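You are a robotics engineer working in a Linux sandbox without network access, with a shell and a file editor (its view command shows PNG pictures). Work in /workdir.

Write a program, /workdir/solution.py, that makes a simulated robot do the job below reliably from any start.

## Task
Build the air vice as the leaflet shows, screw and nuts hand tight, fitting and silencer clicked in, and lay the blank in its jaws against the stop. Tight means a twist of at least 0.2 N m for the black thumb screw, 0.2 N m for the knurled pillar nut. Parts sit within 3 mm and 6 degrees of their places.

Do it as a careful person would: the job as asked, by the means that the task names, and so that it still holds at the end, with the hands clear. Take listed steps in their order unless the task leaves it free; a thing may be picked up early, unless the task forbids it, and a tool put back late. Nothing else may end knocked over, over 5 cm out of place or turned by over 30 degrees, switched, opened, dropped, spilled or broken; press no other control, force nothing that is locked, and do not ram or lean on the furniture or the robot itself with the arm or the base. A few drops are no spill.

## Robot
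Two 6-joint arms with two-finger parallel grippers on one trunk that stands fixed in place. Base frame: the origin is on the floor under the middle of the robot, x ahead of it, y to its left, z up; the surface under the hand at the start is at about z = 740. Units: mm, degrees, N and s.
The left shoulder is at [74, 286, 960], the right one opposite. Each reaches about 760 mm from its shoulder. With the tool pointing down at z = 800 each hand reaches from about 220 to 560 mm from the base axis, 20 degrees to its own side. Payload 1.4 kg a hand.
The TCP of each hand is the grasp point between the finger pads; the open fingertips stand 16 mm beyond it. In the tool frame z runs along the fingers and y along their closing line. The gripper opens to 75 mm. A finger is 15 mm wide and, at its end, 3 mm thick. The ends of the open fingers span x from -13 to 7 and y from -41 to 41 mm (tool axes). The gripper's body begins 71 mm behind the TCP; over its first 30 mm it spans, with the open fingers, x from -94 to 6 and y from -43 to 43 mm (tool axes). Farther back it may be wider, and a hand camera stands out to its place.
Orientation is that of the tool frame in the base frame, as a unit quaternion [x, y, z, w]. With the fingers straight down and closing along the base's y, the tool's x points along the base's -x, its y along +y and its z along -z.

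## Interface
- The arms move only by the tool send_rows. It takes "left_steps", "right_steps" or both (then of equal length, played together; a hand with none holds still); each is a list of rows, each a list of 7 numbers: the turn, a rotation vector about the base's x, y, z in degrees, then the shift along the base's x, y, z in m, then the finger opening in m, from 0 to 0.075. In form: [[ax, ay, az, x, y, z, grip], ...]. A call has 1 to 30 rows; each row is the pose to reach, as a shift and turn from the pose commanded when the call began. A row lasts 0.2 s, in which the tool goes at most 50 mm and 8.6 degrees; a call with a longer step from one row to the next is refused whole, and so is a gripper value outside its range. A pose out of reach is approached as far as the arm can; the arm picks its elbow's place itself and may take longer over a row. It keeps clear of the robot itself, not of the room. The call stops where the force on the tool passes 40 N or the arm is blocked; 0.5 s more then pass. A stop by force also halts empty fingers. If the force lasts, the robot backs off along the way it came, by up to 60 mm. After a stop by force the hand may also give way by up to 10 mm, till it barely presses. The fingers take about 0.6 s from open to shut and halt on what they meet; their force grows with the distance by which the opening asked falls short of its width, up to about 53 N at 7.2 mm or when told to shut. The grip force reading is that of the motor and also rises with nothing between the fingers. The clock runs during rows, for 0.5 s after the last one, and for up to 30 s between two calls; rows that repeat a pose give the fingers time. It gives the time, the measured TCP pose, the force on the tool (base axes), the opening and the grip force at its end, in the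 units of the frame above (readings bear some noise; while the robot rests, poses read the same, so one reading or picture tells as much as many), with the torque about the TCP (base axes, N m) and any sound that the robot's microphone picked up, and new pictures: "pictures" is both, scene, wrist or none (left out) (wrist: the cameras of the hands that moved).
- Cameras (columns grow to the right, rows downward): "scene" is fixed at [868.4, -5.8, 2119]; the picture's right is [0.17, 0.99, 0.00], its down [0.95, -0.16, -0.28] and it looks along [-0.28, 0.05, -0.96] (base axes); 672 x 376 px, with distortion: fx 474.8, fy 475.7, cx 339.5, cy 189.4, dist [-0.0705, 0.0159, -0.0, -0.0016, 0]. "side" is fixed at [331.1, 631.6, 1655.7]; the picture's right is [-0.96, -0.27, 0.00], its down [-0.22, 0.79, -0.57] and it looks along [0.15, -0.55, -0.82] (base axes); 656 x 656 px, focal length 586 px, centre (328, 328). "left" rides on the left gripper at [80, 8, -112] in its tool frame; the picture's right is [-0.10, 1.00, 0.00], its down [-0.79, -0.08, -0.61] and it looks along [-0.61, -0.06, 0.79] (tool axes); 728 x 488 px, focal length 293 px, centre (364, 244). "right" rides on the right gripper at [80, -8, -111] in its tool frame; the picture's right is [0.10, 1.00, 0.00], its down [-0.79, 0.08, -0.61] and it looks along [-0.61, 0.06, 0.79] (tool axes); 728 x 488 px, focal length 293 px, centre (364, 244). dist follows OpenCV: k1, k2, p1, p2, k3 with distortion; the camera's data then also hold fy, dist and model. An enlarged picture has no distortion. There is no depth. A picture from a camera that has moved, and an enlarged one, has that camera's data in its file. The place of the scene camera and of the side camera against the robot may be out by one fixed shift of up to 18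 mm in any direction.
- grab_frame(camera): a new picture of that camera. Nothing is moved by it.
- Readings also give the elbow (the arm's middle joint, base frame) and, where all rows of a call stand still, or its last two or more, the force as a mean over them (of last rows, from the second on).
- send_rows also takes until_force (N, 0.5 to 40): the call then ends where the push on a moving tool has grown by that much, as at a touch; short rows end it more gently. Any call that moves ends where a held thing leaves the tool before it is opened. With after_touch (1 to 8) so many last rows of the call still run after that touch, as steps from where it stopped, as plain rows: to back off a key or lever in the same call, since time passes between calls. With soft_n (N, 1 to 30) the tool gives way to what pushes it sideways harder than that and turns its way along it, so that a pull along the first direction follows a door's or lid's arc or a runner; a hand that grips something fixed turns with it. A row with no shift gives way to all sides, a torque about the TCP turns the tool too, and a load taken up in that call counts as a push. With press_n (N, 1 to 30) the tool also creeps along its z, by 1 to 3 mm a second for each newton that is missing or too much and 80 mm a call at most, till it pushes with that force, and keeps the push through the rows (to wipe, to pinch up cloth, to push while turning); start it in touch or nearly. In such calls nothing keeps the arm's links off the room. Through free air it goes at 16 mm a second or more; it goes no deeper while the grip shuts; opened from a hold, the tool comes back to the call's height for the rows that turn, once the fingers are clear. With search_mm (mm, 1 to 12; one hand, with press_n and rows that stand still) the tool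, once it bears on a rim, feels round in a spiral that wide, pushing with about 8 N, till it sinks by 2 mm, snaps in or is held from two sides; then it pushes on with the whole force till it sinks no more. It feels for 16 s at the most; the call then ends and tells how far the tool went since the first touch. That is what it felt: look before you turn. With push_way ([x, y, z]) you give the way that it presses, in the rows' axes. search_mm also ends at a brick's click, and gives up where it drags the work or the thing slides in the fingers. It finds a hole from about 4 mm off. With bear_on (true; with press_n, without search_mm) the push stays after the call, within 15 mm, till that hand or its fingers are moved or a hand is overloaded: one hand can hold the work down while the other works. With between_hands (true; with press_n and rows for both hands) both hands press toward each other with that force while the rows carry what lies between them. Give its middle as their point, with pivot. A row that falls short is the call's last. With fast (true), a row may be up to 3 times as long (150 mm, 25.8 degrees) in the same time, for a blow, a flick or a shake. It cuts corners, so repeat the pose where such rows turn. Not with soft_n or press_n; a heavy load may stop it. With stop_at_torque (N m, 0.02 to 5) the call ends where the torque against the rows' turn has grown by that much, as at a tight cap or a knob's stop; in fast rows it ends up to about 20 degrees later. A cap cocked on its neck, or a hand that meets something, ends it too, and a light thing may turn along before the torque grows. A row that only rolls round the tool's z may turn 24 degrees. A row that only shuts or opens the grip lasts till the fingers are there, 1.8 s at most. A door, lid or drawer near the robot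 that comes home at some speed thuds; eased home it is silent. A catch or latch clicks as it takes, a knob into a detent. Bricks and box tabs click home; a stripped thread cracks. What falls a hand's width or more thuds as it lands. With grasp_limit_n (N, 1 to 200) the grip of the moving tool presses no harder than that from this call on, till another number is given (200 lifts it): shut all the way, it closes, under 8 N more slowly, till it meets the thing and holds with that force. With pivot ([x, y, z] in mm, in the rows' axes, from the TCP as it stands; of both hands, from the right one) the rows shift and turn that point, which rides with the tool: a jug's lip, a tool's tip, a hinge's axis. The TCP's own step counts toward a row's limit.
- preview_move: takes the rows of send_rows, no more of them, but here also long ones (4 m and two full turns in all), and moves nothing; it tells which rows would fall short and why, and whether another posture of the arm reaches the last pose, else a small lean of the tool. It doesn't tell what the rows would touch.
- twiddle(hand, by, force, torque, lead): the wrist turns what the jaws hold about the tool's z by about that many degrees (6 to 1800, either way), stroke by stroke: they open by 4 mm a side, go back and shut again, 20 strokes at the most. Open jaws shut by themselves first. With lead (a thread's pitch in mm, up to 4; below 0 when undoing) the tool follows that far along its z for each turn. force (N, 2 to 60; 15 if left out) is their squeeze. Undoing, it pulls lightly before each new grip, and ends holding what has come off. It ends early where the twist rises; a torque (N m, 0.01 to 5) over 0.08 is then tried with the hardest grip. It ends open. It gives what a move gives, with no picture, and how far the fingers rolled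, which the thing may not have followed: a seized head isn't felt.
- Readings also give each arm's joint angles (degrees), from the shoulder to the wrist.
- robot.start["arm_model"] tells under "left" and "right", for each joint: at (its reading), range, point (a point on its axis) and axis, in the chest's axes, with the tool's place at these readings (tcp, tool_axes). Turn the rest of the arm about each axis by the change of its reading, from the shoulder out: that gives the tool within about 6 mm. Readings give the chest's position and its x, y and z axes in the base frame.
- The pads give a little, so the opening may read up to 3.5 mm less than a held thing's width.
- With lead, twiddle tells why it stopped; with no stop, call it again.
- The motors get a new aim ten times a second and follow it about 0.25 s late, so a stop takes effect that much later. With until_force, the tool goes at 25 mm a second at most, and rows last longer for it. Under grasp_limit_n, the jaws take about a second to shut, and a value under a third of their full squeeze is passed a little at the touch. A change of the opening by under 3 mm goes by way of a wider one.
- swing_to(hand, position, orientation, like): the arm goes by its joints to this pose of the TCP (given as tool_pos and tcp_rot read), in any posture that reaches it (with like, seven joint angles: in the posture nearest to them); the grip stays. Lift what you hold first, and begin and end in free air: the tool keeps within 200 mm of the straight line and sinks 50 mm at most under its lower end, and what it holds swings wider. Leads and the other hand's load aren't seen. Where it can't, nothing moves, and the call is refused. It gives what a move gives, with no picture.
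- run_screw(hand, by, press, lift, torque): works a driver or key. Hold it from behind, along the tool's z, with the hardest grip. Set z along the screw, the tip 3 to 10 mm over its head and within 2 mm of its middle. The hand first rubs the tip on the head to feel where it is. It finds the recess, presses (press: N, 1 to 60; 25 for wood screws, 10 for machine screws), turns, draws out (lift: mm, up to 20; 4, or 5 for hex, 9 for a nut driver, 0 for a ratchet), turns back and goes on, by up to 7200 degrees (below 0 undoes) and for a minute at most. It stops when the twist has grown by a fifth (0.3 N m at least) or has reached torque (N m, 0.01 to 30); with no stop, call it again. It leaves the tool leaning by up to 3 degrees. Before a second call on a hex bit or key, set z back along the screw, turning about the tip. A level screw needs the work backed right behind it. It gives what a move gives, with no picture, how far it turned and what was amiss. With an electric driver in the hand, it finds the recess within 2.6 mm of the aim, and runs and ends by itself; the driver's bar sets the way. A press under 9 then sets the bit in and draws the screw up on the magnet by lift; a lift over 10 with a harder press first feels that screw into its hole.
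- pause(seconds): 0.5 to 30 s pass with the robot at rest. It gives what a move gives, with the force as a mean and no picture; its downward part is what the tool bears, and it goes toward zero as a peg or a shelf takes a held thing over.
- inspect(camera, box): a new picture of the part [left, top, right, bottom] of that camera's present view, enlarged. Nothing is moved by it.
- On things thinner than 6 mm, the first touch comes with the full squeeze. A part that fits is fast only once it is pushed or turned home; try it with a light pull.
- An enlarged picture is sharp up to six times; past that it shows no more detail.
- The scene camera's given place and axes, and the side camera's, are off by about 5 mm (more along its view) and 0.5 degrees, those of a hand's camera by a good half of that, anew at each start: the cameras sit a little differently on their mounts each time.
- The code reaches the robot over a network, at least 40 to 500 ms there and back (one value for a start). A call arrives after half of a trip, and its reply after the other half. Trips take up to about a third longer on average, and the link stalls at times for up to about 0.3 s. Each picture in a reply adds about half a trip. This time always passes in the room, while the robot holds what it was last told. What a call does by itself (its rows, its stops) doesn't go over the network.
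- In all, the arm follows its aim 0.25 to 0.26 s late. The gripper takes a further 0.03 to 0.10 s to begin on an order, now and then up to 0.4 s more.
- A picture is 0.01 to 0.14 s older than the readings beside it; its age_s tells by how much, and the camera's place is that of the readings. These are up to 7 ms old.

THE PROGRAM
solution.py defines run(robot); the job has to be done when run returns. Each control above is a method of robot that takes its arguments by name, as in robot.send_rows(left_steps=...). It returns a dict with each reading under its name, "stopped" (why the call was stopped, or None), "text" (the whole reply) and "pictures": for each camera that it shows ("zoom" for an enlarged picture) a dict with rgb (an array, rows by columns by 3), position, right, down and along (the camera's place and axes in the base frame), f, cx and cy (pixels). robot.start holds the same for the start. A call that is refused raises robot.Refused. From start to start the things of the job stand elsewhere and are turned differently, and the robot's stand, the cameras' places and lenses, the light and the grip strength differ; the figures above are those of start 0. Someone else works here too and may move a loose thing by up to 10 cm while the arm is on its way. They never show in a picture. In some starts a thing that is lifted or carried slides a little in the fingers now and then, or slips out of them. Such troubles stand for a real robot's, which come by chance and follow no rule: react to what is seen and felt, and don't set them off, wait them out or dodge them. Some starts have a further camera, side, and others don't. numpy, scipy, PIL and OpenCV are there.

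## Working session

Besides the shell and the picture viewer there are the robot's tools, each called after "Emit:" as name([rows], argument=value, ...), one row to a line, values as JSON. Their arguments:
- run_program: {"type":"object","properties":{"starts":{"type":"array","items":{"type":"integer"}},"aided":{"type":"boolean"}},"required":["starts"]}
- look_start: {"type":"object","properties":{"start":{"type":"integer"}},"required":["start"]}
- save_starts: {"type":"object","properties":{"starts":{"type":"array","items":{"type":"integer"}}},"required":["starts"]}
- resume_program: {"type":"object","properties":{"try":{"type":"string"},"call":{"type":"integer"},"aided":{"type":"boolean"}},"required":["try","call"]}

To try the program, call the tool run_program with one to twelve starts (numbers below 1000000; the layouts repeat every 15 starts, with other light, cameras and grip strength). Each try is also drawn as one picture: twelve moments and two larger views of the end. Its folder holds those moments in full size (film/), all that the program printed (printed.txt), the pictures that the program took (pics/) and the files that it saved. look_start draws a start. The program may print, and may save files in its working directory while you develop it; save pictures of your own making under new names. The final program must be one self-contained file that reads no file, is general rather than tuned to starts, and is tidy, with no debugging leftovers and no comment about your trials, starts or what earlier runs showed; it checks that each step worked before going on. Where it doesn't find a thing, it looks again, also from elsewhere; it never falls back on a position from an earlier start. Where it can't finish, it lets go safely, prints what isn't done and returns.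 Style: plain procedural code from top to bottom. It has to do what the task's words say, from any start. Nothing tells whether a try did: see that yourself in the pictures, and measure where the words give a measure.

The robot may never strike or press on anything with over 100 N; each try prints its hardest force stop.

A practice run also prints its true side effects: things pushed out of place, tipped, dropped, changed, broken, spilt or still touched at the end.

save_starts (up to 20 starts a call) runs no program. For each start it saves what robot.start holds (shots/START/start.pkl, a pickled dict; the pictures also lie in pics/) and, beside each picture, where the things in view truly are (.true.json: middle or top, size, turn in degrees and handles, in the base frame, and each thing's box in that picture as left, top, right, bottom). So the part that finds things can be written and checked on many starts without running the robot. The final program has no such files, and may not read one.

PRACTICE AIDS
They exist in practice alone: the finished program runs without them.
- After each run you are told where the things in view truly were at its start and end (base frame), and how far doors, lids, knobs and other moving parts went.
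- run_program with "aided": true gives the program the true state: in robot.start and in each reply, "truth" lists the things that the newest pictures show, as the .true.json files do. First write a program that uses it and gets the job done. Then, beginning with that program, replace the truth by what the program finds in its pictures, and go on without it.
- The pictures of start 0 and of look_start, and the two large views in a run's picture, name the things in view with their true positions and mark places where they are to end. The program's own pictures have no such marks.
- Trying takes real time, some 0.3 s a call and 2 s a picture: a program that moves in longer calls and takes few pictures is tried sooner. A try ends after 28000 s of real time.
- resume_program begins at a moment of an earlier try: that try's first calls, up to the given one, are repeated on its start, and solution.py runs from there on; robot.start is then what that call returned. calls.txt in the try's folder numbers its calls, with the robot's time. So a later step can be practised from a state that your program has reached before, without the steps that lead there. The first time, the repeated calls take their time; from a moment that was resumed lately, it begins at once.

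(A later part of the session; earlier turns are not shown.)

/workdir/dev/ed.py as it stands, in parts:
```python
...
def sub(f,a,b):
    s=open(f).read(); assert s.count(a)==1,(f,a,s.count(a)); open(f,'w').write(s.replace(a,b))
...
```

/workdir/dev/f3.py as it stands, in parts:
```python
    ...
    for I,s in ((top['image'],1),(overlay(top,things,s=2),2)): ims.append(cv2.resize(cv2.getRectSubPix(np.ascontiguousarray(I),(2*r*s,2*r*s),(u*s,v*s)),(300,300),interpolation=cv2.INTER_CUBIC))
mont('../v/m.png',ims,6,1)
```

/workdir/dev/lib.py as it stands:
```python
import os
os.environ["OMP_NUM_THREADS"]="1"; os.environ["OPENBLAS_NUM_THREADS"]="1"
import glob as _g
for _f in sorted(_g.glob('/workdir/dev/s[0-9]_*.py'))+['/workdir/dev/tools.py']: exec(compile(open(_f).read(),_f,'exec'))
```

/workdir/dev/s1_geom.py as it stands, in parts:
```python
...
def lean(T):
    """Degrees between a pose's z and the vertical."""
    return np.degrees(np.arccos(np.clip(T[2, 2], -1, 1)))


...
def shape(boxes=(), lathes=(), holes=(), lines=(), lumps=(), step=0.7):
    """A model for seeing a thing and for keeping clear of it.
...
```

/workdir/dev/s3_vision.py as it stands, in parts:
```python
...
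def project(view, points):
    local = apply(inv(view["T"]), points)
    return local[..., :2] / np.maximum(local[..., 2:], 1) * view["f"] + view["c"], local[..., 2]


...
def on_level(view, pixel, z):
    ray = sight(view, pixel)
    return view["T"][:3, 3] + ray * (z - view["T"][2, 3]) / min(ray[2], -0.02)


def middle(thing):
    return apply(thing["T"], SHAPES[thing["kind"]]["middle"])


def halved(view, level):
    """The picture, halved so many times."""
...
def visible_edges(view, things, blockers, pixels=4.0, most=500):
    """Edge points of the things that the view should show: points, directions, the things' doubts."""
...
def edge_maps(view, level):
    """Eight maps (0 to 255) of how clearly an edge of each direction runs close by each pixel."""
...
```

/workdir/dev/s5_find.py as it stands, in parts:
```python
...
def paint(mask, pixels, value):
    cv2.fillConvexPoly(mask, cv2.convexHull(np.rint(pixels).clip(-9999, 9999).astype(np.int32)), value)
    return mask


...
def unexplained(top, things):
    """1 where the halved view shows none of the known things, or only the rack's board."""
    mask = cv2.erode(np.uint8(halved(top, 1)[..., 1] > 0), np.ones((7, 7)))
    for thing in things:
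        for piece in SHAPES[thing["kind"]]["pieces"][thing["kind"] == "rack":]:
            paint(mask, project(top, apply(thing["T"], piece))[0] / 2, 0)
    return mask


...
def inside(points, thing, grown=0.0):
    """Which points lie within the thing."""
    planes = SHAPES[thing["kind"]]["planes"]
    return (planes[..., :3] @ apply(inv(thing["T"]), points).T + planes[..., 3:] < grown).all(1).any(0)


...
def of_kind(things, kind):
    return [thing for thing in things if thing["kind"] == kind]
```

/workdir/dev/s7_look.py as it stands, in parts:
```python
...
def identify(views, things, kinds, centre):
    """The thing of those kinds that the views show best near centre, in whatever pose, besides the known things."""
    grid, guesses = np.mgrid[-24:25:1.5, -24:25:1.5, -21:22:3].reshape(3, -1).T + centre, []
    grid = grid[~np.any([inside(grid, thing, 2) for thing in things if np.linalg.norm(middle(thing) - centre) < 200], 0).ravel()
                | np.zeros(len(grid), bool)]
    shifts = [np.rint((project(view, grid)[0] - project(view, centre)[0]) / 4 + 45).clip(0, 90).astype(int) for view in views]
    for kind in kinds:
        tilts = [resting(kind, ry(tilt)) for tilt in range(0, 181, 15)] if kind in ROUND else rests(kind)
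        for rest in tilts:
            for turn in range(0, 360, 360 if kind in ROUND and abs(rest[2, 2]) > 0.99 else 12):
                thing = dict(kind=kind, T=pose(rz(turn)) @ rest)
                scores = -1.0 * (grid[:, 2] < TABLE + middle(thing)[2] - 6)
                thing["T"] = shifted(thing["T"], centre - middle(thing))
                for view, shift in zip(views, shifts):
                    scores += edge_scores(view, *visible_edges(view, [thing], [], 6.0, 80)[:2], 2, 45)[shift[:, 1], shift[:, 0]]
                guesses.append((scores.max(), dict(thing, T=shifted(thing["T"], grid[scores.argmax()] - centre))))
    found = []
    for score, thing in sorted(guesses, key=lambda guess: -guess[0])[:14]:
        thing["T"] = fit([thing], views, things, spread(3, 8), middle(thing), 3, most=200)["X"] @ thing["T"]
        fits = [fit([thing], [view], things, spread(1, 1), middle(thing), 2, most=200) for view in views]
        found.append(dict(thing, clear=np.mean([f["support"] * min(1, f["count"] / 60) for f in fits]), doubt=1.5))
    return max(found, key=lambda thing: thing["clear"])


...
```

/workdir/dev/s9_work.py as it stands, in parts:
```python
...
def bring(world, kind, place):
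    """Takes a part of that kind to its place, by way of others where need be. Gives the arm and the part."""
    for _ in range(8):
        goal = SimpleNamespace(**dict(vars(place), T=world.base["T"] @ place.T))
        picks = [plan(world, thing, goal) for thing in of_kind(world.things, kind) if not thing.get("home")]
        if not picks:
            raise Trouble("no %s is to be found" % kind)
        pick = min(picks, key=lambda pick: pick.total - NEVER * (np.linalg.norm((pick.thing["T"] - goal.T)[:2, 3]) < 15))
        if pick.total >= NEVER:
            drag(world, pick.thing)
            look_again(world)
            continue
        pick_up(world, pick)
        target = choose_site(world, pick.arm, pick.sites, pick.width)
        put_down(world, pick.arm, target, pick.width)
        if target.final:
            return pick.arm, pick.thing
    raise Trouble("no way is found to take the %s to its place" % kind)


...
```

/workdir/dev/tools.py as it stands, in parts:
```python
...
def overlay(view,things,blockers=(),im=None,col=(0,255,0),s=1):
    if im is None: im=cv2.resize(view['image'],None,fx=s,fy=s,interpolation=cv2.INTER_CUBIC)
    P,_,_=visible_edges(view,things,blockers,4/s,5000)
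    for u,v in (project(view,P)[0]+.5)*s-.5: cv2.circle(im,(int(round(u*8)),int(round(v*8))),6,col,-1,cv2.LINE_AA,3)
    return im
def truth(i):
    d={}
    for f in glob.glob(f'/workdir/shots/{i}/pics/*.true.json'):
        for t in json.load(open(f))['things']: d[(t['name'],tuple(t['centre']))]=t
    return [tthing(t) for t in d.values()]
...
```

```bash
cd /workdir; for k in 0 8 11 14; do echo == $k; grep -v -E "alight|bearings" runs/031_start$k/log.txt | cut -c1-90; ls runs/031_start$k runs/031_start$k/o; done; cat dev/ed.py dev/G dev/lint.py
```

```text
== 0
[37 92s 90r] CHECKPOINT woke
[37 92s 90r] base [531. 166. 766.] 0 1.41
[37 92s 90r] leaflet [900. 218. 880.] 1 1.46
[37 92s 90r] rack [ 427. -138.  755.] 0 1.15
[37 92s 90r] blank [730. -61. 749.] 2 1.51
[37 92s 90r] guard [ 563. -190.  758.] 0 1.43
[37 92s 90r] fixed [530. 384. 756.] 0 1.39
[37 92s 90r] keeper [663. 320. 745.] 0 1.30
[37 92s 90r] cylinder [586. -53. 761.] 0 1.28
[37 92s 90r] keeper [714. 102. 745.] 0 1.24
[37 92s 90r] soft [604. 514. 760.] 0 1.20
[37 92s 90r] slider [422. 483. 756.] 0 1.19
[37 92s 90r] soft [541. 454. 760.] 0 1.18
[37 92s 90r] nut [ 455. -135.  774.] 0 1.51
[37 92s 90r] screw [ 536. -304.  773.] 0 1.50
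[37 92s 90r] nut [456. -81. 774.] 0 1.46
[37 92s 90r] fitting [ 355. -180.  753.] 0 1.42
[37 92s 90r] nut [456. -27. 774.] 0 1.42
[37 92s 90r] dowel [ 398. -331.  755.] 0 1.37
[37 92s 90r] pin [ 399. -116.  777.] 0 1.33
[37 92s 90r] dowel [353. 177. 755.] 0 1.30
[37 92s 90r] nut [ 466. -241.  774.] 0 1.20
[37 92s 90r] silencer [ 343. -237.  756.] 33 0.96
runs/031_start0:
D.pkl
calls.txt
ck
film
film.png
log.txt
o
pics
printed.txt
solution.py
top.pkl

runs/031_start0/o:
0013_1_survey.jpg
== 8
[37 90s 96r] CHECKPOINT woke
[37 90s 96r] base [526. 148. 766.] 0 1.48
[37 90s 96r] leaflet [905.  49. 881.] 1 1.57
[37 90s 96r] rack [ 426. -158.  755.] 1 1.14
[37 90s 96r] guard [ 616. -236.  758.] 1 1.66
[37 90s 96r] blank [ 741. -222.  749.] 0 1.52
[37 90s 96r] keeper [714. 118. 745.] 0 1.44
[37 90s 96r] soft [523. 520. 760.] 0 1.42
[37 90s 96r] keeper [643. 465. 745.] 0 1.42
[37 90s 96r] fixed [482. 392. 756.] 0 1.40
[37 90s 96r] cylinder [612. -82. 761.] 0 1.38
[37 90s 96r] slider [384. 432. 756.] 0 1.30
[37 90s 96r] soft [565. 363. 760.] 1 1.29
[37 90s 96r] screw [ 502. -338.  773.] 0 1.52
[37 90s 96r] fitting [ 352. -151.  753.] 0 1.51
[37 90s 96r] nut [ 455. -224.  774.] 0 1.46
[37 90s 96r] spacer [ 454. -272.  763.] 0 1.44
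[37 90s 96r] pin [ 398. -137.  777.] 0 1.43
[37 90s 96r] nut [ 446. -129.  774.] 0 1.41
[37 90s 96r] nut [463. -67. 774.] 0 1.30
[37 90s 96r] silencer [ 398. -225.  772.] 0 1.25
[37 90s 96r] dowel [397. -90. 759.] 0 1.20
[37 90s 96r] dowel [397. -46. 759.] 0 1.20
runs/031_start8:
D.pkl
calls.txt
ck
film
film.png
log.txt
o
pics
printed.txt
solution.py
top.pkl

runs/031_start8/o:
0013_1_survey.jpg
== 11
[38 83s 91r] CHECKPOINT woke
[38 83s 91r] base [392. -98. 766.] 0 1.29
[38 83s 91r] leaflet [739. -60. 880.] 0 1.32
[38 83s 91r] rack [ 293. -388.  755.] 1 1.09
[38 83s 91r] blank [ 545. -496.  749.] 1 1.61
[38 83s 91r] guard [ 600. -399.  758.] 0 1.58
[38 83s 91r] fixed [259. 211. 756.] 0 1.42
[38 83s 91r] keeper [538. 250. 745.] 0 1.35
[38 83s 91r] cylinder [ 460. -376.  761.] 0 1.34
[38 83s 91r] keeper [534.  36. 745.] 0 1.33
[38 83s 91r] soft [498. 118. 760.] 1 1.25
[38 83s 91r] slider [351. 315. 756.] 0 1.24
[38 83s 91r] soft [321.  92. 760.] 0 1.13
[38 83s 91r] nut [ 317. -329.  774.] 0 1.42
[38 83s 91r] screw [ 376. -526.  773.] 0 1.39
[38 83s 91r] nut [ 320. -383.  774.] 0 1.38
[38 83s 91r] nut [ 360. -440.  758.] 0 1.38
[38 83s 91r] pin [ 263. -368.  777.] 0 1.29
[38 83s 91r] spacer [ 327. -500.  763.] 0 1.29
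[38 83s 91r] dowel [ 467. -470.  755.] 0 1.29
[38 83s 91r] nut [ 273. -200.  756.] 179 1.19
[38 83s 91r] silencer [ 268. -459.  764.] 0 1.10
[38 83s 91r] dowel [ 520. -261.  755.] 0 1.05
[38 83s 91r] fitting [ 200. -357.  751.] 20 0.86
runs/031_start11:
D.pkl
calls.txt
ck
film
film.png
log.txt
o
pics
printed.txt
solution.py
top.pkl

runs/031_start11/o:
0014_1_survey.jpg
== 14
[37 95s 96r] CHECKPOINT woke
[37 95s 96r] base [547. 160. 766.] 0 1.42
[37 95s 96r] leaflet [917. 272. 880.] 1 1.44
[37 95s 96r] rack [ 443. -141.  754.] 0 1.05
[37 95s 96r] blank [ 696. -195.  749.] 1 1.58
[37 95s 96r] keeper [643. 455. 745.] 0 1.44
[37 95s 96r] keeper [711. 334. 745.] 0 1.40
[37 95s 96r] slider [506. 597. 756.] 1 1.33
[37 95s 96r] guard [412. 188. 758.] 0 1.32
[37 95s 96r] cylinder [631. -78. 761.] 0 1.31
[37 95s 96r] fixed [410. 388. 756.] 0 1.27
[37 95s 96r] soft [536. 476. 760.] 0 1.18
[37 95s 96r] soft [535. 324. 760.] 0 1.12
[37 95s 96r] fitting [ 416. -165.  761.] 0 1.44
[37 95s 96r] screw [ 426. -322.  773.] 0 1.39
[37 95s 96r] nut [468. -82. 774.] 0 1.34
[37 95s 96r] nut [488. -41. 759.] 0 1.33
[37 95s 96r] nut [ 471. -136.  774.] 0 1.28
[37 95s 96r] dowel [451.  48. 755.] 0 1.25
[37 95s 96r] dowel [ 635. -295.  755.] 0 1.25
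[37 95s 96r] spacer [ 475. -252.  763.] 0 1.25
[37 95s 96r] nut [ 522. -159.  758.] 0 1.24
[37 95s 96r] pin [ 414. -121.  777.] 0 1.17
[37 95s 96r] silencer [ 355. -227.  756.] 32 0.71
runs/031_start14:
D.pkl
calls.txt
ck
film
film.png
log.txt
o
pics
printed.txt
solution.py
top.pkl

runs/031_start14/o:
0013_1_survey.jpg
import re
def sub(f,a,b):
    s=open(f).read(); assert s.count(a)==1,(f,a,s.count(a)); open(f,'w').write(s.replace(a,b))
def fn(f,name,new):
    s=open(f).read(); m=re.search(r'^def %s\(.*?(?=^def |^# -----|^class |^[A-Z#]|\Z)'%name,s,re.S|re.M); assert m,name
    open(f,'w').write(s[:m.start()]+new.strip('\n')+('\n\n\n' if m.end()<len(s) else '\n')*bool(new)+s[m.end():])
#!/bin/bash
# G run from to [extra grep -v patterns]: log between two calls
d=/workdir/runs/$1; a=$2; b=$3; shift 3; v="-e TEXT.left -e TEXT.right -e TEXT.stop"; for p in "$@"; do v="$v -e $p"; done
awk -v a=$a -v b=$b '{n=substr($1,2)+0} n>=a&&n<=b' $d/log.txt | grep -v $v | sed -E 's/  */ /g; s/\[ /[/g; s/^\[([0-9]+) [0-9]+s [0-9]+r\]/\1/; s/ \]/]/g' | cut -c1-${W:-130}
import ast,sys,glob,builtins
src=''.join(open(f).read() for f in sorted(glob.glob('/workdir/dev/s[0-9]_*.py'))) if len(sys.argv)<2 else open(sys.argv[1]).read()
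import symtable
t=symtable.symtable(src,'x','exec'); G={s.get_name() for s in t.get_symbols() if s.is_assigned() or s.is_imported()}; used=set()
def walk(t):
    for s in t.get_symbols():
        if s.is_referenced() and s.is_global():
            used.add(s.get_name())
            if s.get_name() not in G and not hasattr(builtins,s.get_name()) and s.get_name() not in ('trace','trace_view','DEG'): print('undefined',s.get_name(),'in',t.get_name())
    for c in t.get_children(): walk(c)
walk(t); print('unused',G-used-{'run'})
```

View /workdir/v/leaf.png

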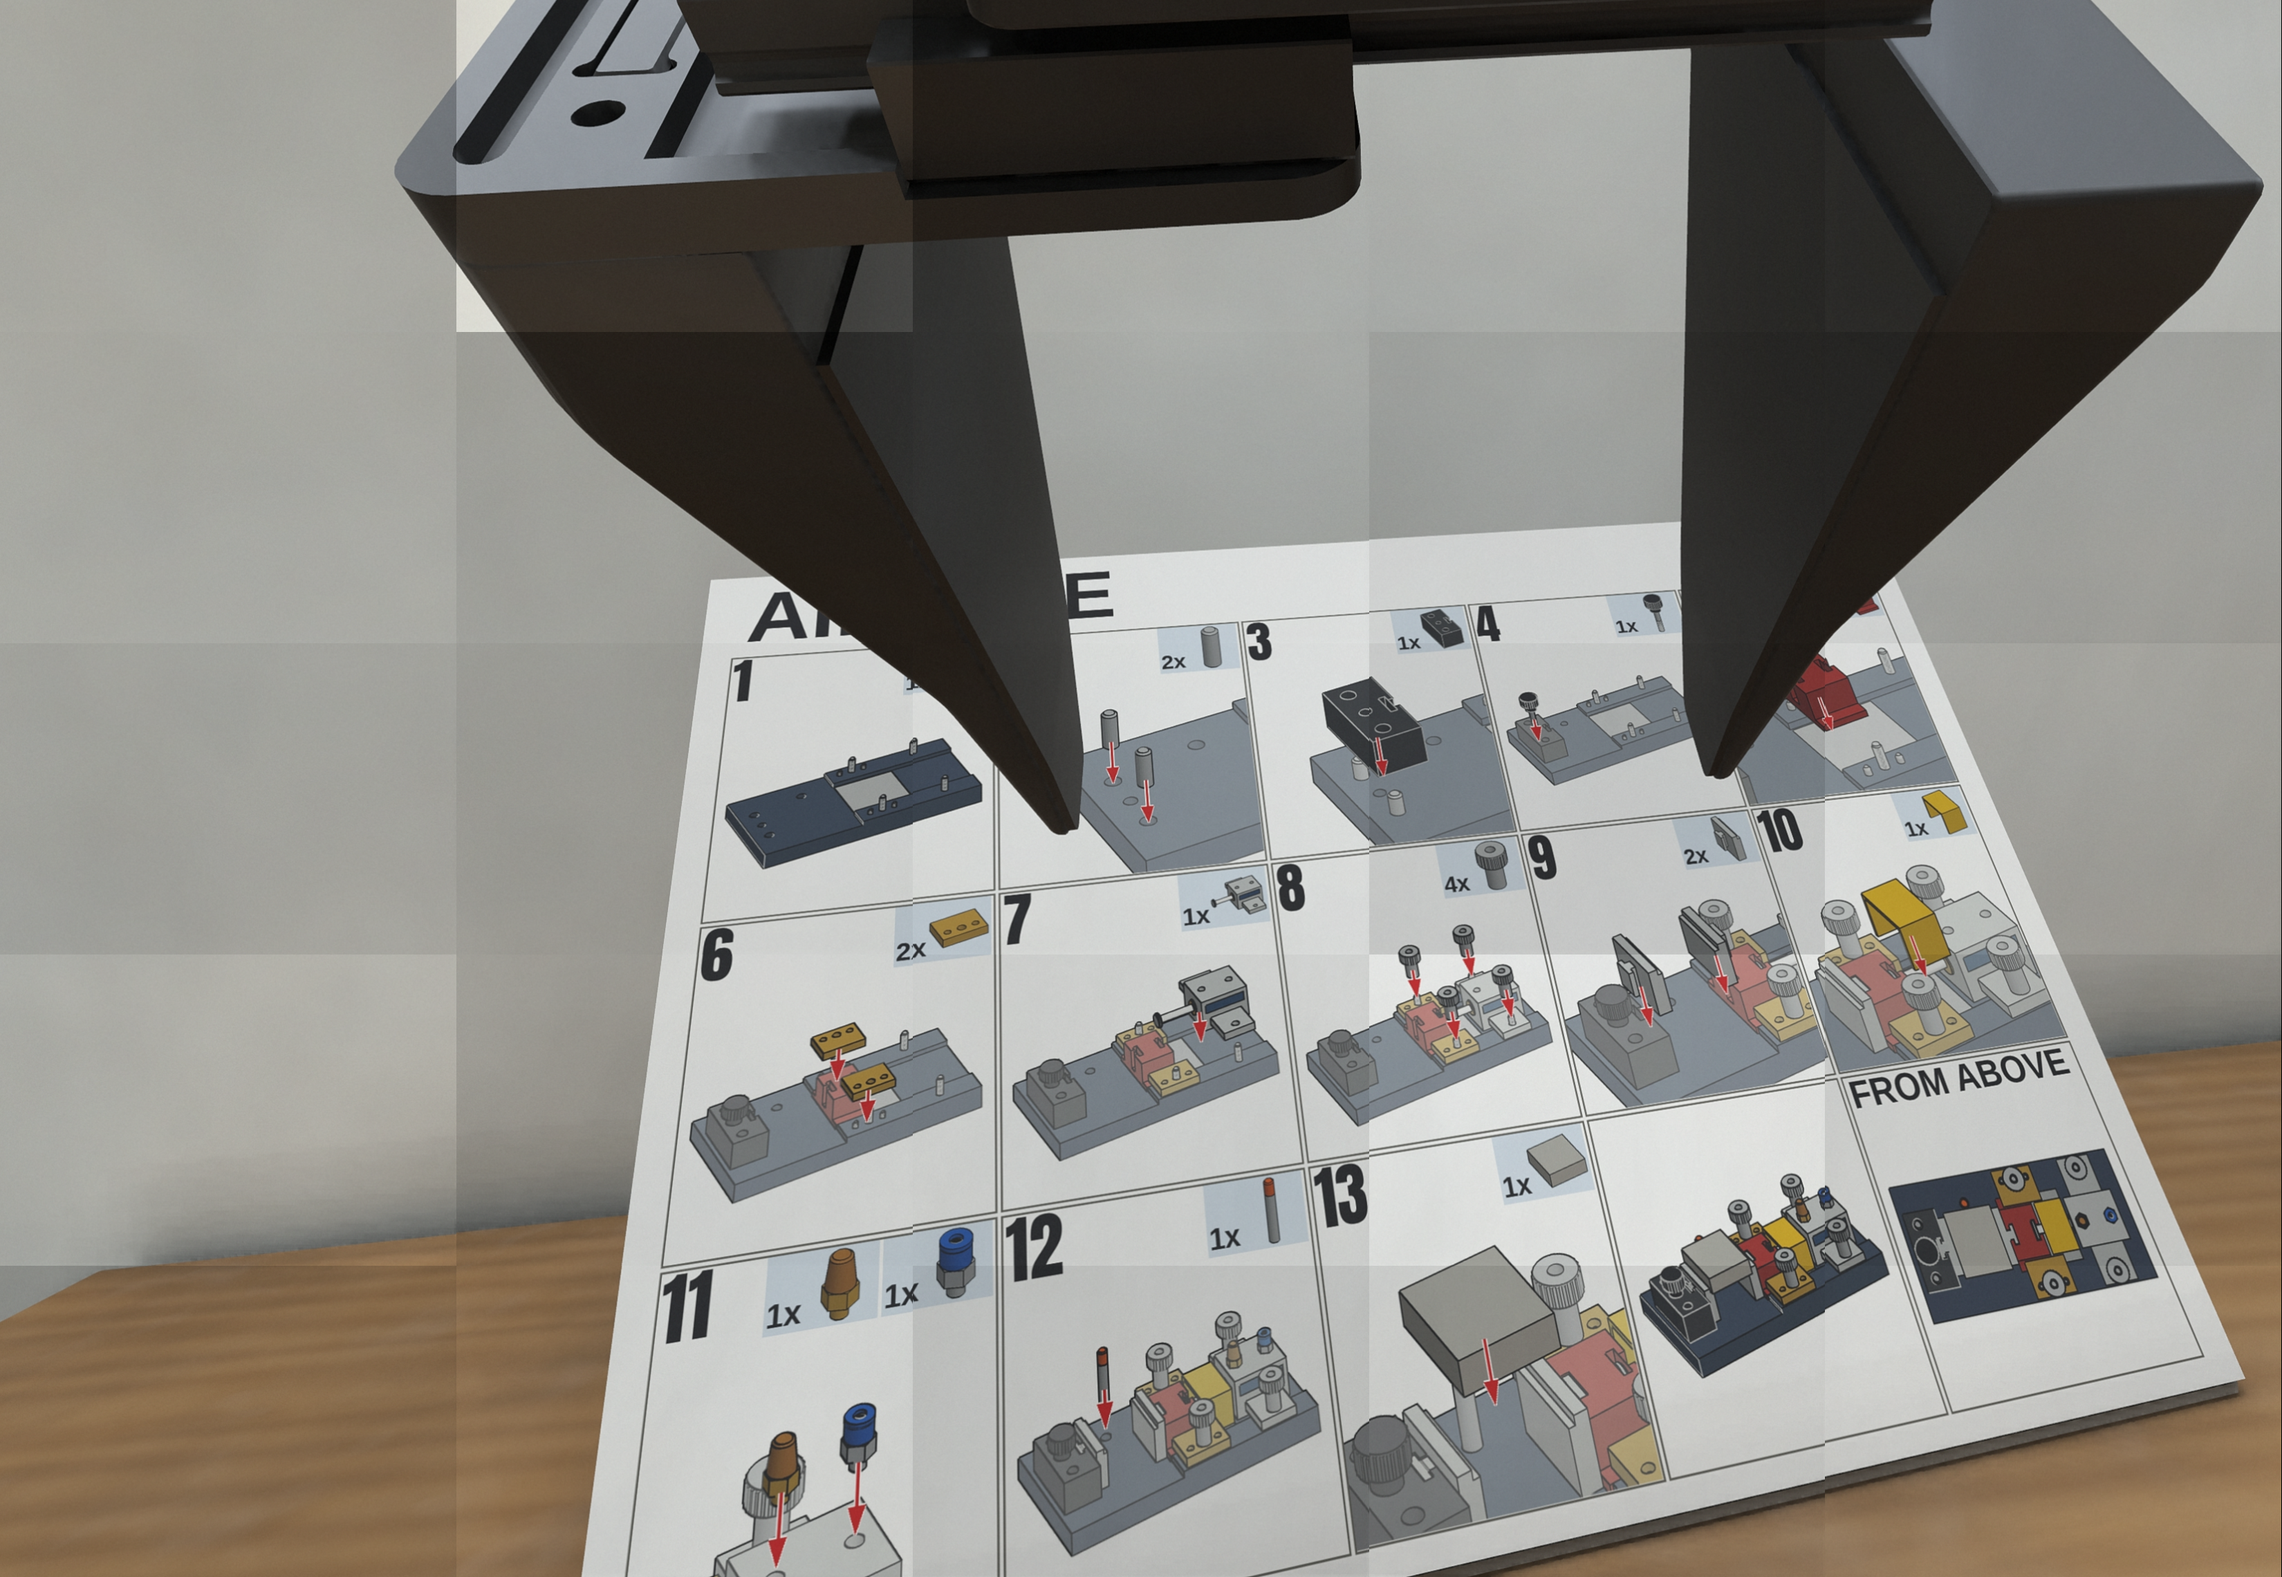

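```bash
cd /workdir/dev; cat > i0.py <<'E'
from lib import *
ims=[]
for k in (0,8,11,14):
    D,things=pickle.load(open(f'../runs/031_start{k}/D.pkl','rb'))
    for c,vs in D:
        print(k,c.round(),[ (v['T'][:3,3]-c).round() for v in vs])
        for v in vs:
            im=v['image'].copy(); cv2.putText(im,f'{k} {c.round()}',(5,30),0,1,(255,255,0),2); ims.append(cv2.resize(im,None,fx=.4,fy=.4,interpolation=cv2.INTER_AREA))
while len(ims)%4: ims.append(ims[0]*0)
cv2.imwrite('../v/m.png',np.vstack([np.hstack(ims[i:i+4]) for i in range(0,len(ims),4)])[...,::-1])
E
python3 i0.py
```

```text
0 [ 343. -237.  756.] [array([ -6.,  11., 210.]), array([ 34., -92., 186.])]
8 [470.   0. 760.] [array([ 54.,  65., 192.]), array([-83., -87., 230.])]
11 [321.  92. 760.] [array([  6.,  12., 210.]), array([102., 120., 140.])]
11 [ 273. -200.  756.] [array([ 99., 124., 138.]), array([ 23., 156., 139.])]
11 [ 268. -459.  764.] [array([  5.,  11., 209.]), array([-48., -85., 186.])]
11 [ 520. -261.  755.] [array([ -6.,  12., 210.]), array([-30., -93., 187.])]
14 [535. 324. 760.] [array([  3.,  12., 209.]), array([ -3., 157., 139.])]
14 [ 355. -227.  756.] [array([-11.,   5., 208.]), array([ 36., -91., 186.])]
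```

View /workdir/v/m.png

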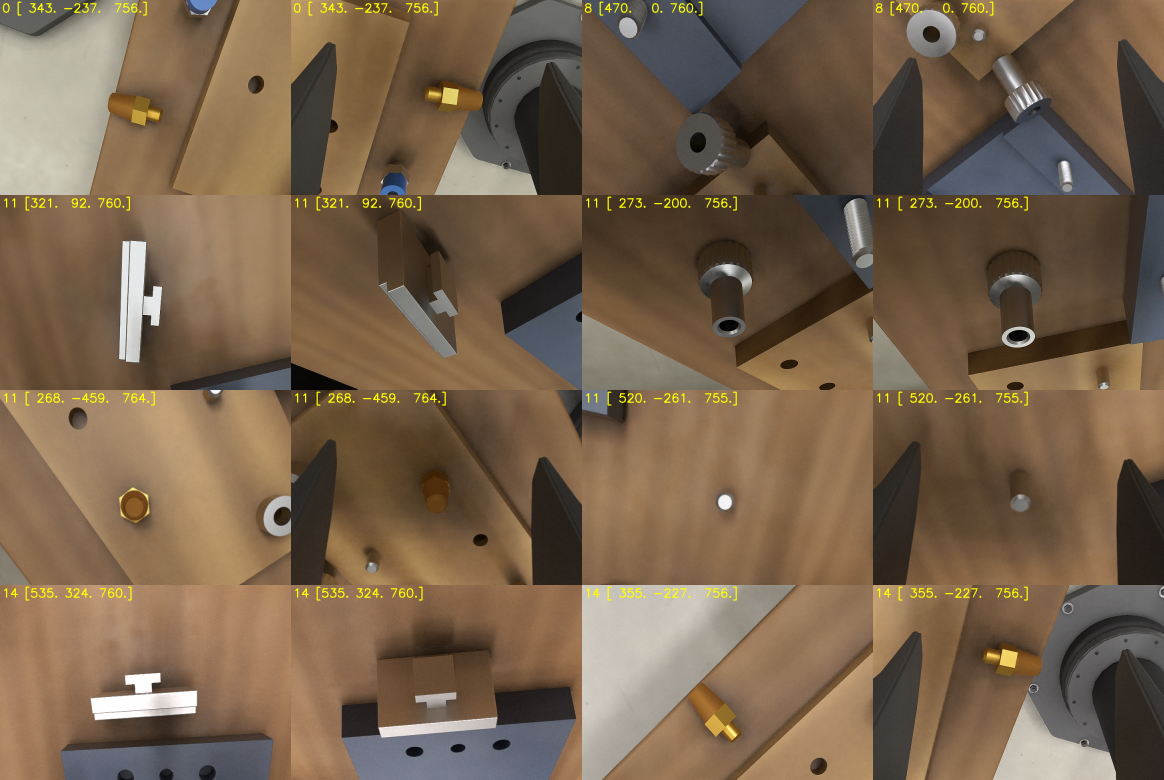

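```bash
cd /workdir/dev; python3 - <<'E'
from ed import *
sub('s7_look.py','''    grid = grid[~np.any([inside(grid, thing, 2) for thing in things if np.linalg.norm(middle(thing) - centre) < 200], 0).ravel()
                | np.zeros(len(grid), bool)]
''','''    for thing in things:
        if np.linalg.norm(middle(thing) - centre) < SHAPES[thing["kind"]]["radius"] + 40:
            grid = grid[~inside(grid, thing, 2)]
''')
E
cat > i1.py <<'E'
from lib import *
ims=[]
for k in (0,8,11,14):
    D,things=pickle.load(open(f'../runs/031_start{k}/D.pkl','rb'))
    for c,vs in D:
        near=min(things,key=lambda t:np.linalg.norm(middle(t)-c)); kind=near['kind'] if k!=8 else 'nut'
        oth=[t for t in things if t is not near or k==8]
        t0=time.time(); t=identify(vs,oth,[kind],c)
        print(k,kind,c.round(),middle(t).round(1),'lean %.0f'%lean(t['T']),'clear %.2f'%t['clear'],'%.1fs'%(time.time()-t0))
        for v in vs:
            ims.append(cv2.resize(overlay(v,[t],oth),None,fx=.5,fy=.5,interpolation=cv2.INTER_AREA)[20:-20,70:-70])
while len(ims)%4: ims.append(ims[0]*0)
cv2.imwrite('../v/m.png',np.vstack([np.hstack(ims[i:i+4]) for i in range(0,len(ims),4)])[...,::-1])
E
python3 i1.py
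```

```text
0 silencer [ 343. -237.  756.] [ 335.2 -240.   746.4] lean 99 clear 0.80 1.6s
8 nut [470.   0. 760.] [458.6  -9.9 768.6] lean 50 clear 0.72 2.0s
11 soft [321.  92. 760.] [320.5  94.8 763.5] lean 0 clear 0.83 1.4s
11 nut [ 273. -200.  756.] [ 273.7 -200.8  760.1] lean 179 clear 0.73 2.2s
11 silencer [ 268. -459.  764.] [ 264.8 -460.   764.7] lean 3 clear 0.67 2.1s
11 dowel [ 520. -261.  755.] [ 517.3 -263.2  752.6] lean 177 clear 0.79 1.5s
14 soft [535. 324. 760.] [533.9 324.5 761.2] lean 0 clear 0.92 1.4s
14 silencer [ 355. -227.  756.] [ 360.8 -236.2  742.9] lean 98 clear 0.78 1.8s
```

View /workdir/v/m.png

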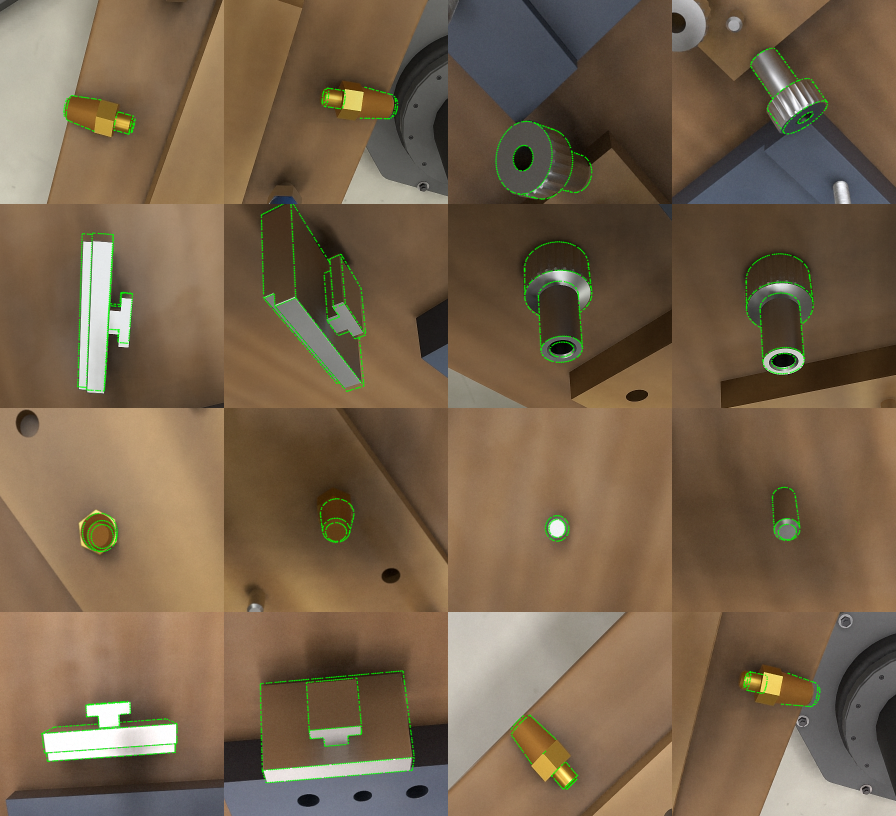

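```bash
cd /workdir/dev; cat > i2.py <<'E'
from lib import *
def odd_spots(top, things, table):
    """Places where the view from above shows edges that no known thing accounts for, the plainest first."""
    edges = np.float32(edge_maps(top, 1)) / 255
    mask = cv2.dilate(paint(np.zeros(edges.shape[1:], np.uint8), project(top, table)[0] / 2, 1), np.ones((15, 15)))
    mask &= unexplained(top, of_kind(things, "leaflet"))
    for pixel in project(top, visible_edges(top, things, [], 2.0, 99999)[0])[0] / 2:
        cv2.circle(mask, np.rint(pixel).astype(int), 3, 0, -1)
    amounts = np.array([cv2.GaussianBlur(layer * mask, (0, 0), 8) for layer in edges])
    odd = np.sqrt(amounts * np.roll(amounts, 4, 0)).sum(0)
    spots = []; o=odd.copy()
    for _ in range(6):
        _, most, _, pixel = cv2.minMaxLoc(odd)
        spots.append((most,on_level(top, 2.0 * np.array(pixel), TABLE + 20)))
        cv2.circle(odd, pixel, 28, 0, -1)
    return spots,o
ims=[]
for k in (0,8,11,14):
    D,things=pickle.load(open(f'../runs/031_start{k}/D.pkl','rb')); top=pickle.load(open(f'../runs/031_start{k}/top.pkl','rb'))
    w=pickle.load(open(sorted(glob.glob(f'../runs/031_start{k}/ck/3*.pkl'))[-1],'rb'))[0]
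    things=[t for t in things if t['clear']>1 or t['kind']=='rack']
    if k==14: things=[t for t in things if t['kind'] not in ('dowel','pin','soft')]
    s,o=odd_spots(top,things,w.table); print(k,[(round(float(a),2),b[:2].round().tolist()) for a,b in s])
    im=halved(top,1).copy(); im[...,1]+=o*600; ims.append(cv2.resize(im.clip(0,255).astype(np.uint8),(1000,370)))
cv2.imwrite('../v/m.png',np.vstack(ims)[...,::-1])
E
python3 i2.py
```

```text
0 [(1.54, [345.0, -235.0]), (1.09, [562.0, -12.0]), (1.08, [510.0, -3.0]), (1.08, [733.0, -67.0]), (1.07, [628.0, 286.0]), (1.06, [634.0, 65.0])]
8 [(1.51, [456.0, -4.0]), (1.17, [415.0, 194.0]), (1.13, [376.0, 91.0]), (1.08, [422.0, -0.0]), (1.06, [735.0, -225.0]), (1.05, [374.0, 18.0])]
11 [(1.59, [207.0, -353.0]), (1.29, [369.0, 82.0]), (1.28, [485.0, 42.0]), (1.24, [514.0, -53.0]), (1.22, [468.0, -742.0]), (1.19, [390.0, 174.0])]
14 [(1.51, [360.0, -225.0]), (1.49, [507.0, 323.0]), (1.46, [488.0, -476.0]), (1.38, [448.0, 52.0]), (1.37, [448.0, -476.0]), (1.26, [423.0, -143.0])]
```

View /workdir/v/m.png

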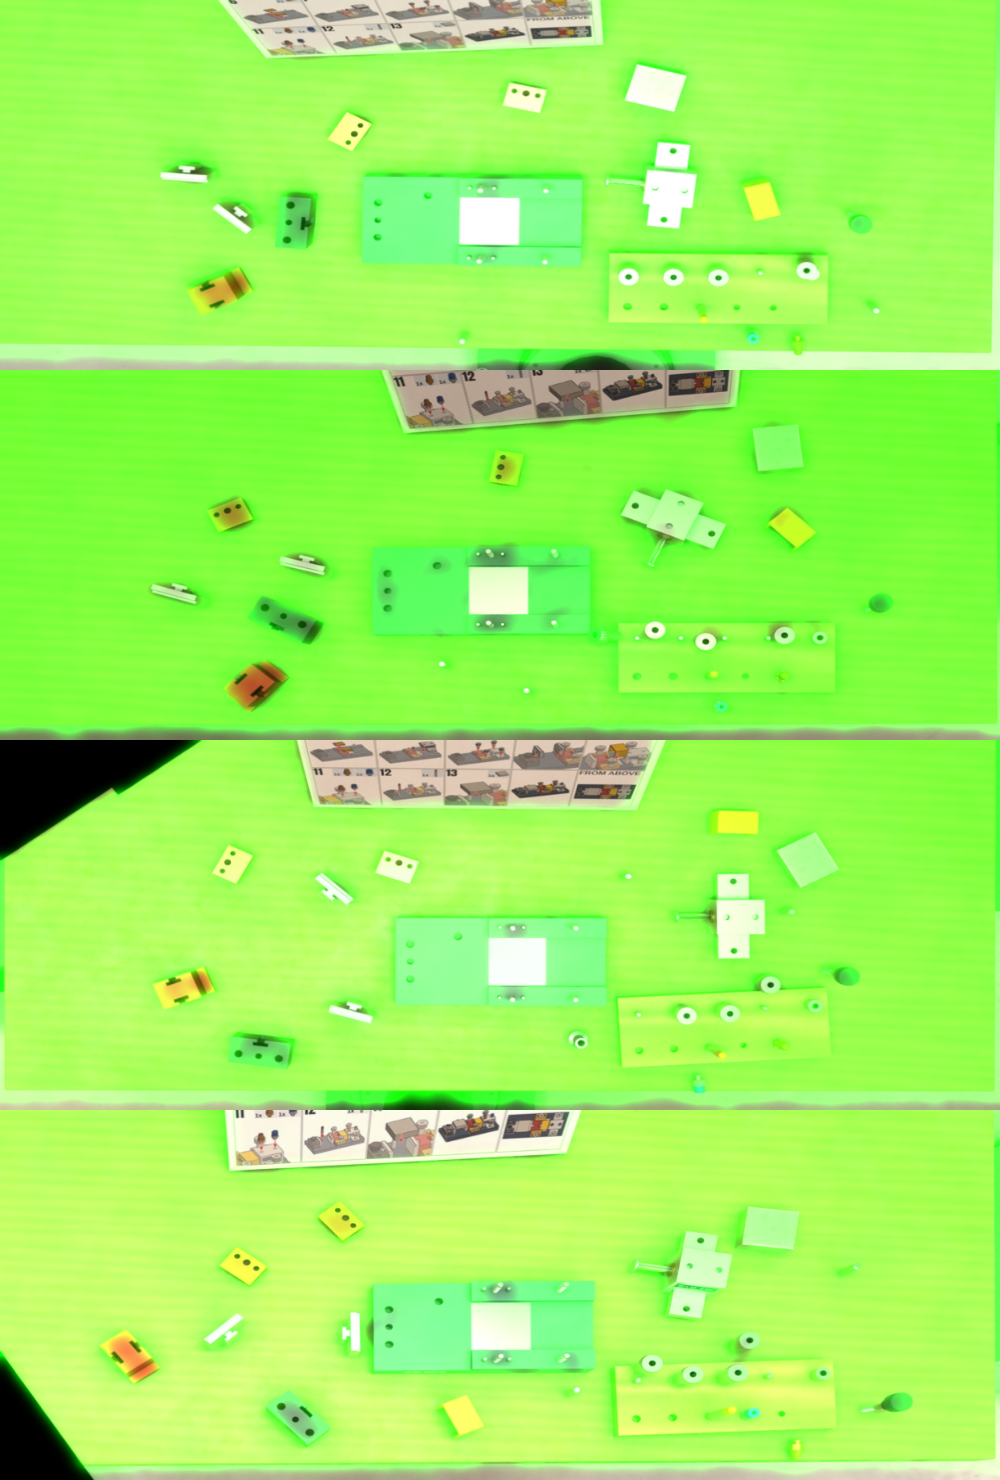

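```bash
cd /workdir/dev; python3 - <<'E'
import re
s=open('i2.py').read()
s=s.replace('''    edges = np.float32(edge_maps(top, 1)) / 255
    mask = cv2.dilate(paint(np.zeros(edges.shape[1:], np.uint8)''','''    image = cv2.GaussianBlur(np.log(halved(top, 1) + 25), (0, 0), 0.8)
    mask = cv2.dilate(paint(np.zeros(image.shape[:2], np.uint8)''')
s=s.replace('''    amounts = np.array([cv2.GaussianBlur(layer * mask, (0, 0), 8) for layer in edges])
    odd = np.sqrt(amounts * np.roll(amounts, 4, 0)).sum(0)
''','''    gx, gy = (np.tanh(cv2.Sobel(image, -1, *way) * 2) * mask[..., None] for way in ((1, 0), (0, 1)))
    xx, yy, xy = (cv2.GaussianBlur(g.mean(2), (0, 0), 7) for g in (gx * gx, gy * gy, gx * gy))
    odd = xx + yy - np.hypot(xx - yy, 2 * xy)
''').replace('o*600','o*2000').replace("if k==14:","if k==8: things=[t for t in things if t['kind']!='dowel']\n    if k==11: things=[t for t in things if t['kind']!='dowel']\n    if k==14:").replace('round(float(a),2)','round(float(a),3)').replace('range(6)','range(8)')
open('i2.py','w').write(s)
E
python3 i2.py; python3 - <<'E'
import sys; sys.path.insert(0,'/workdir/dev')
from lib import *
for i in range(15): print(i,[middle(t).round().tolist() for t in truth(i) if t['kind']=='dowel'],[(t['kind'],t['tilt']) for t in truth(i) if t['tilt']>5])
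E
```

```text
0 [(0.54, [340.0, -238.0]), (0.265, [335.0, 94.0]), (0.207, [334.0, -68.0]), (0.184, [331.0, -138.0]), (0.169, [337.0, -469.0]), (0.151, [336.0, 162.0]), (0.135, [467.0, -25.0]), (0.118, [465.0, -79.0])]
8 [(0.539, [457.0, -5.0]), (0.416, [415.0, 194.0]), (0.388, [376.0, 91.0]), (0.219, [777.0, -498.0]), (0.176, [330.0, -491.0]), (0.097, [742.0, -496.0]), (0.086, [454.0, -261.0]), (0.057, [590.0, -245.0])]
11 [(0.502, [206.0, -353.0]), (0.393, [520.0, -261.0]), (0.303, [468.0, -471.0]), (0.291, [193.0, -93.0]), (0.266, [381.0, 547.0]), (0.254, [194.0, 80.0]), (0.225, [468.0, -742.0]), (0.174, [195.0, 46.0])]
14 [(0.505, [351.0, -225.0]), (0.455, [522.0, 500.0]), (0.43, [536.0, 328.0]), (0.364, [451.0, 48.0]), (0.361, [538.0, 469.0]), (0.304, [419.0, -146.0]), (0.294, [504.0, 315.0]), (0.286, [817.0, -476.0])]
0 [[357.0, 159.0, 755.0], [409.0, -347.0, 755.0]] []
1 [[428.0, -46.0, 755.0], [607.0, -162.0, 755.0]] []
2 [[583.0, -138.0, 755.0], [401.0, -551.0, 755.0]] []
3 [[532.0, -175.0, 755.0], [354.0, -37.0, 755.0]] []
4 [[442.0, 180.0, 755.0], [412.0, -280.0, 755.0]] []
5 [[430.0, -24.0, 755.0], [385.0, 100.0, 755.0]] []
6 [[693.0, -14.0, 755.0], [559.0, -388.0, 755.0]] []
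7 [[375.0, 31.0, 755.0], [380.0, 75.0, 755.0]] []
8 [[425.0, 197.0, 755.0], [385.0, 93.0, 755.0]] [('nut', 48)]
9 [[528.0, -300.0, 755.0], [419.0, 36.0, 755.0]] []
10 [[476.0, 305.0, 755.0], [440.0, 74.0, 755.0]] []
11 [[512.0, -262.0, 755.0], [460.0, -470.0, 755.0]] [('nut', 180)]
12 [[400.0, 61.0, 755.0], [488.0, 35.0, 755.0]] []
13 [[375.0, 158.0, 755.0], [374.0, 34.0, 755.0]] []
14 [[438.0, 38.0, 755.0], [620.0, -306.0, 755.0]] []
```

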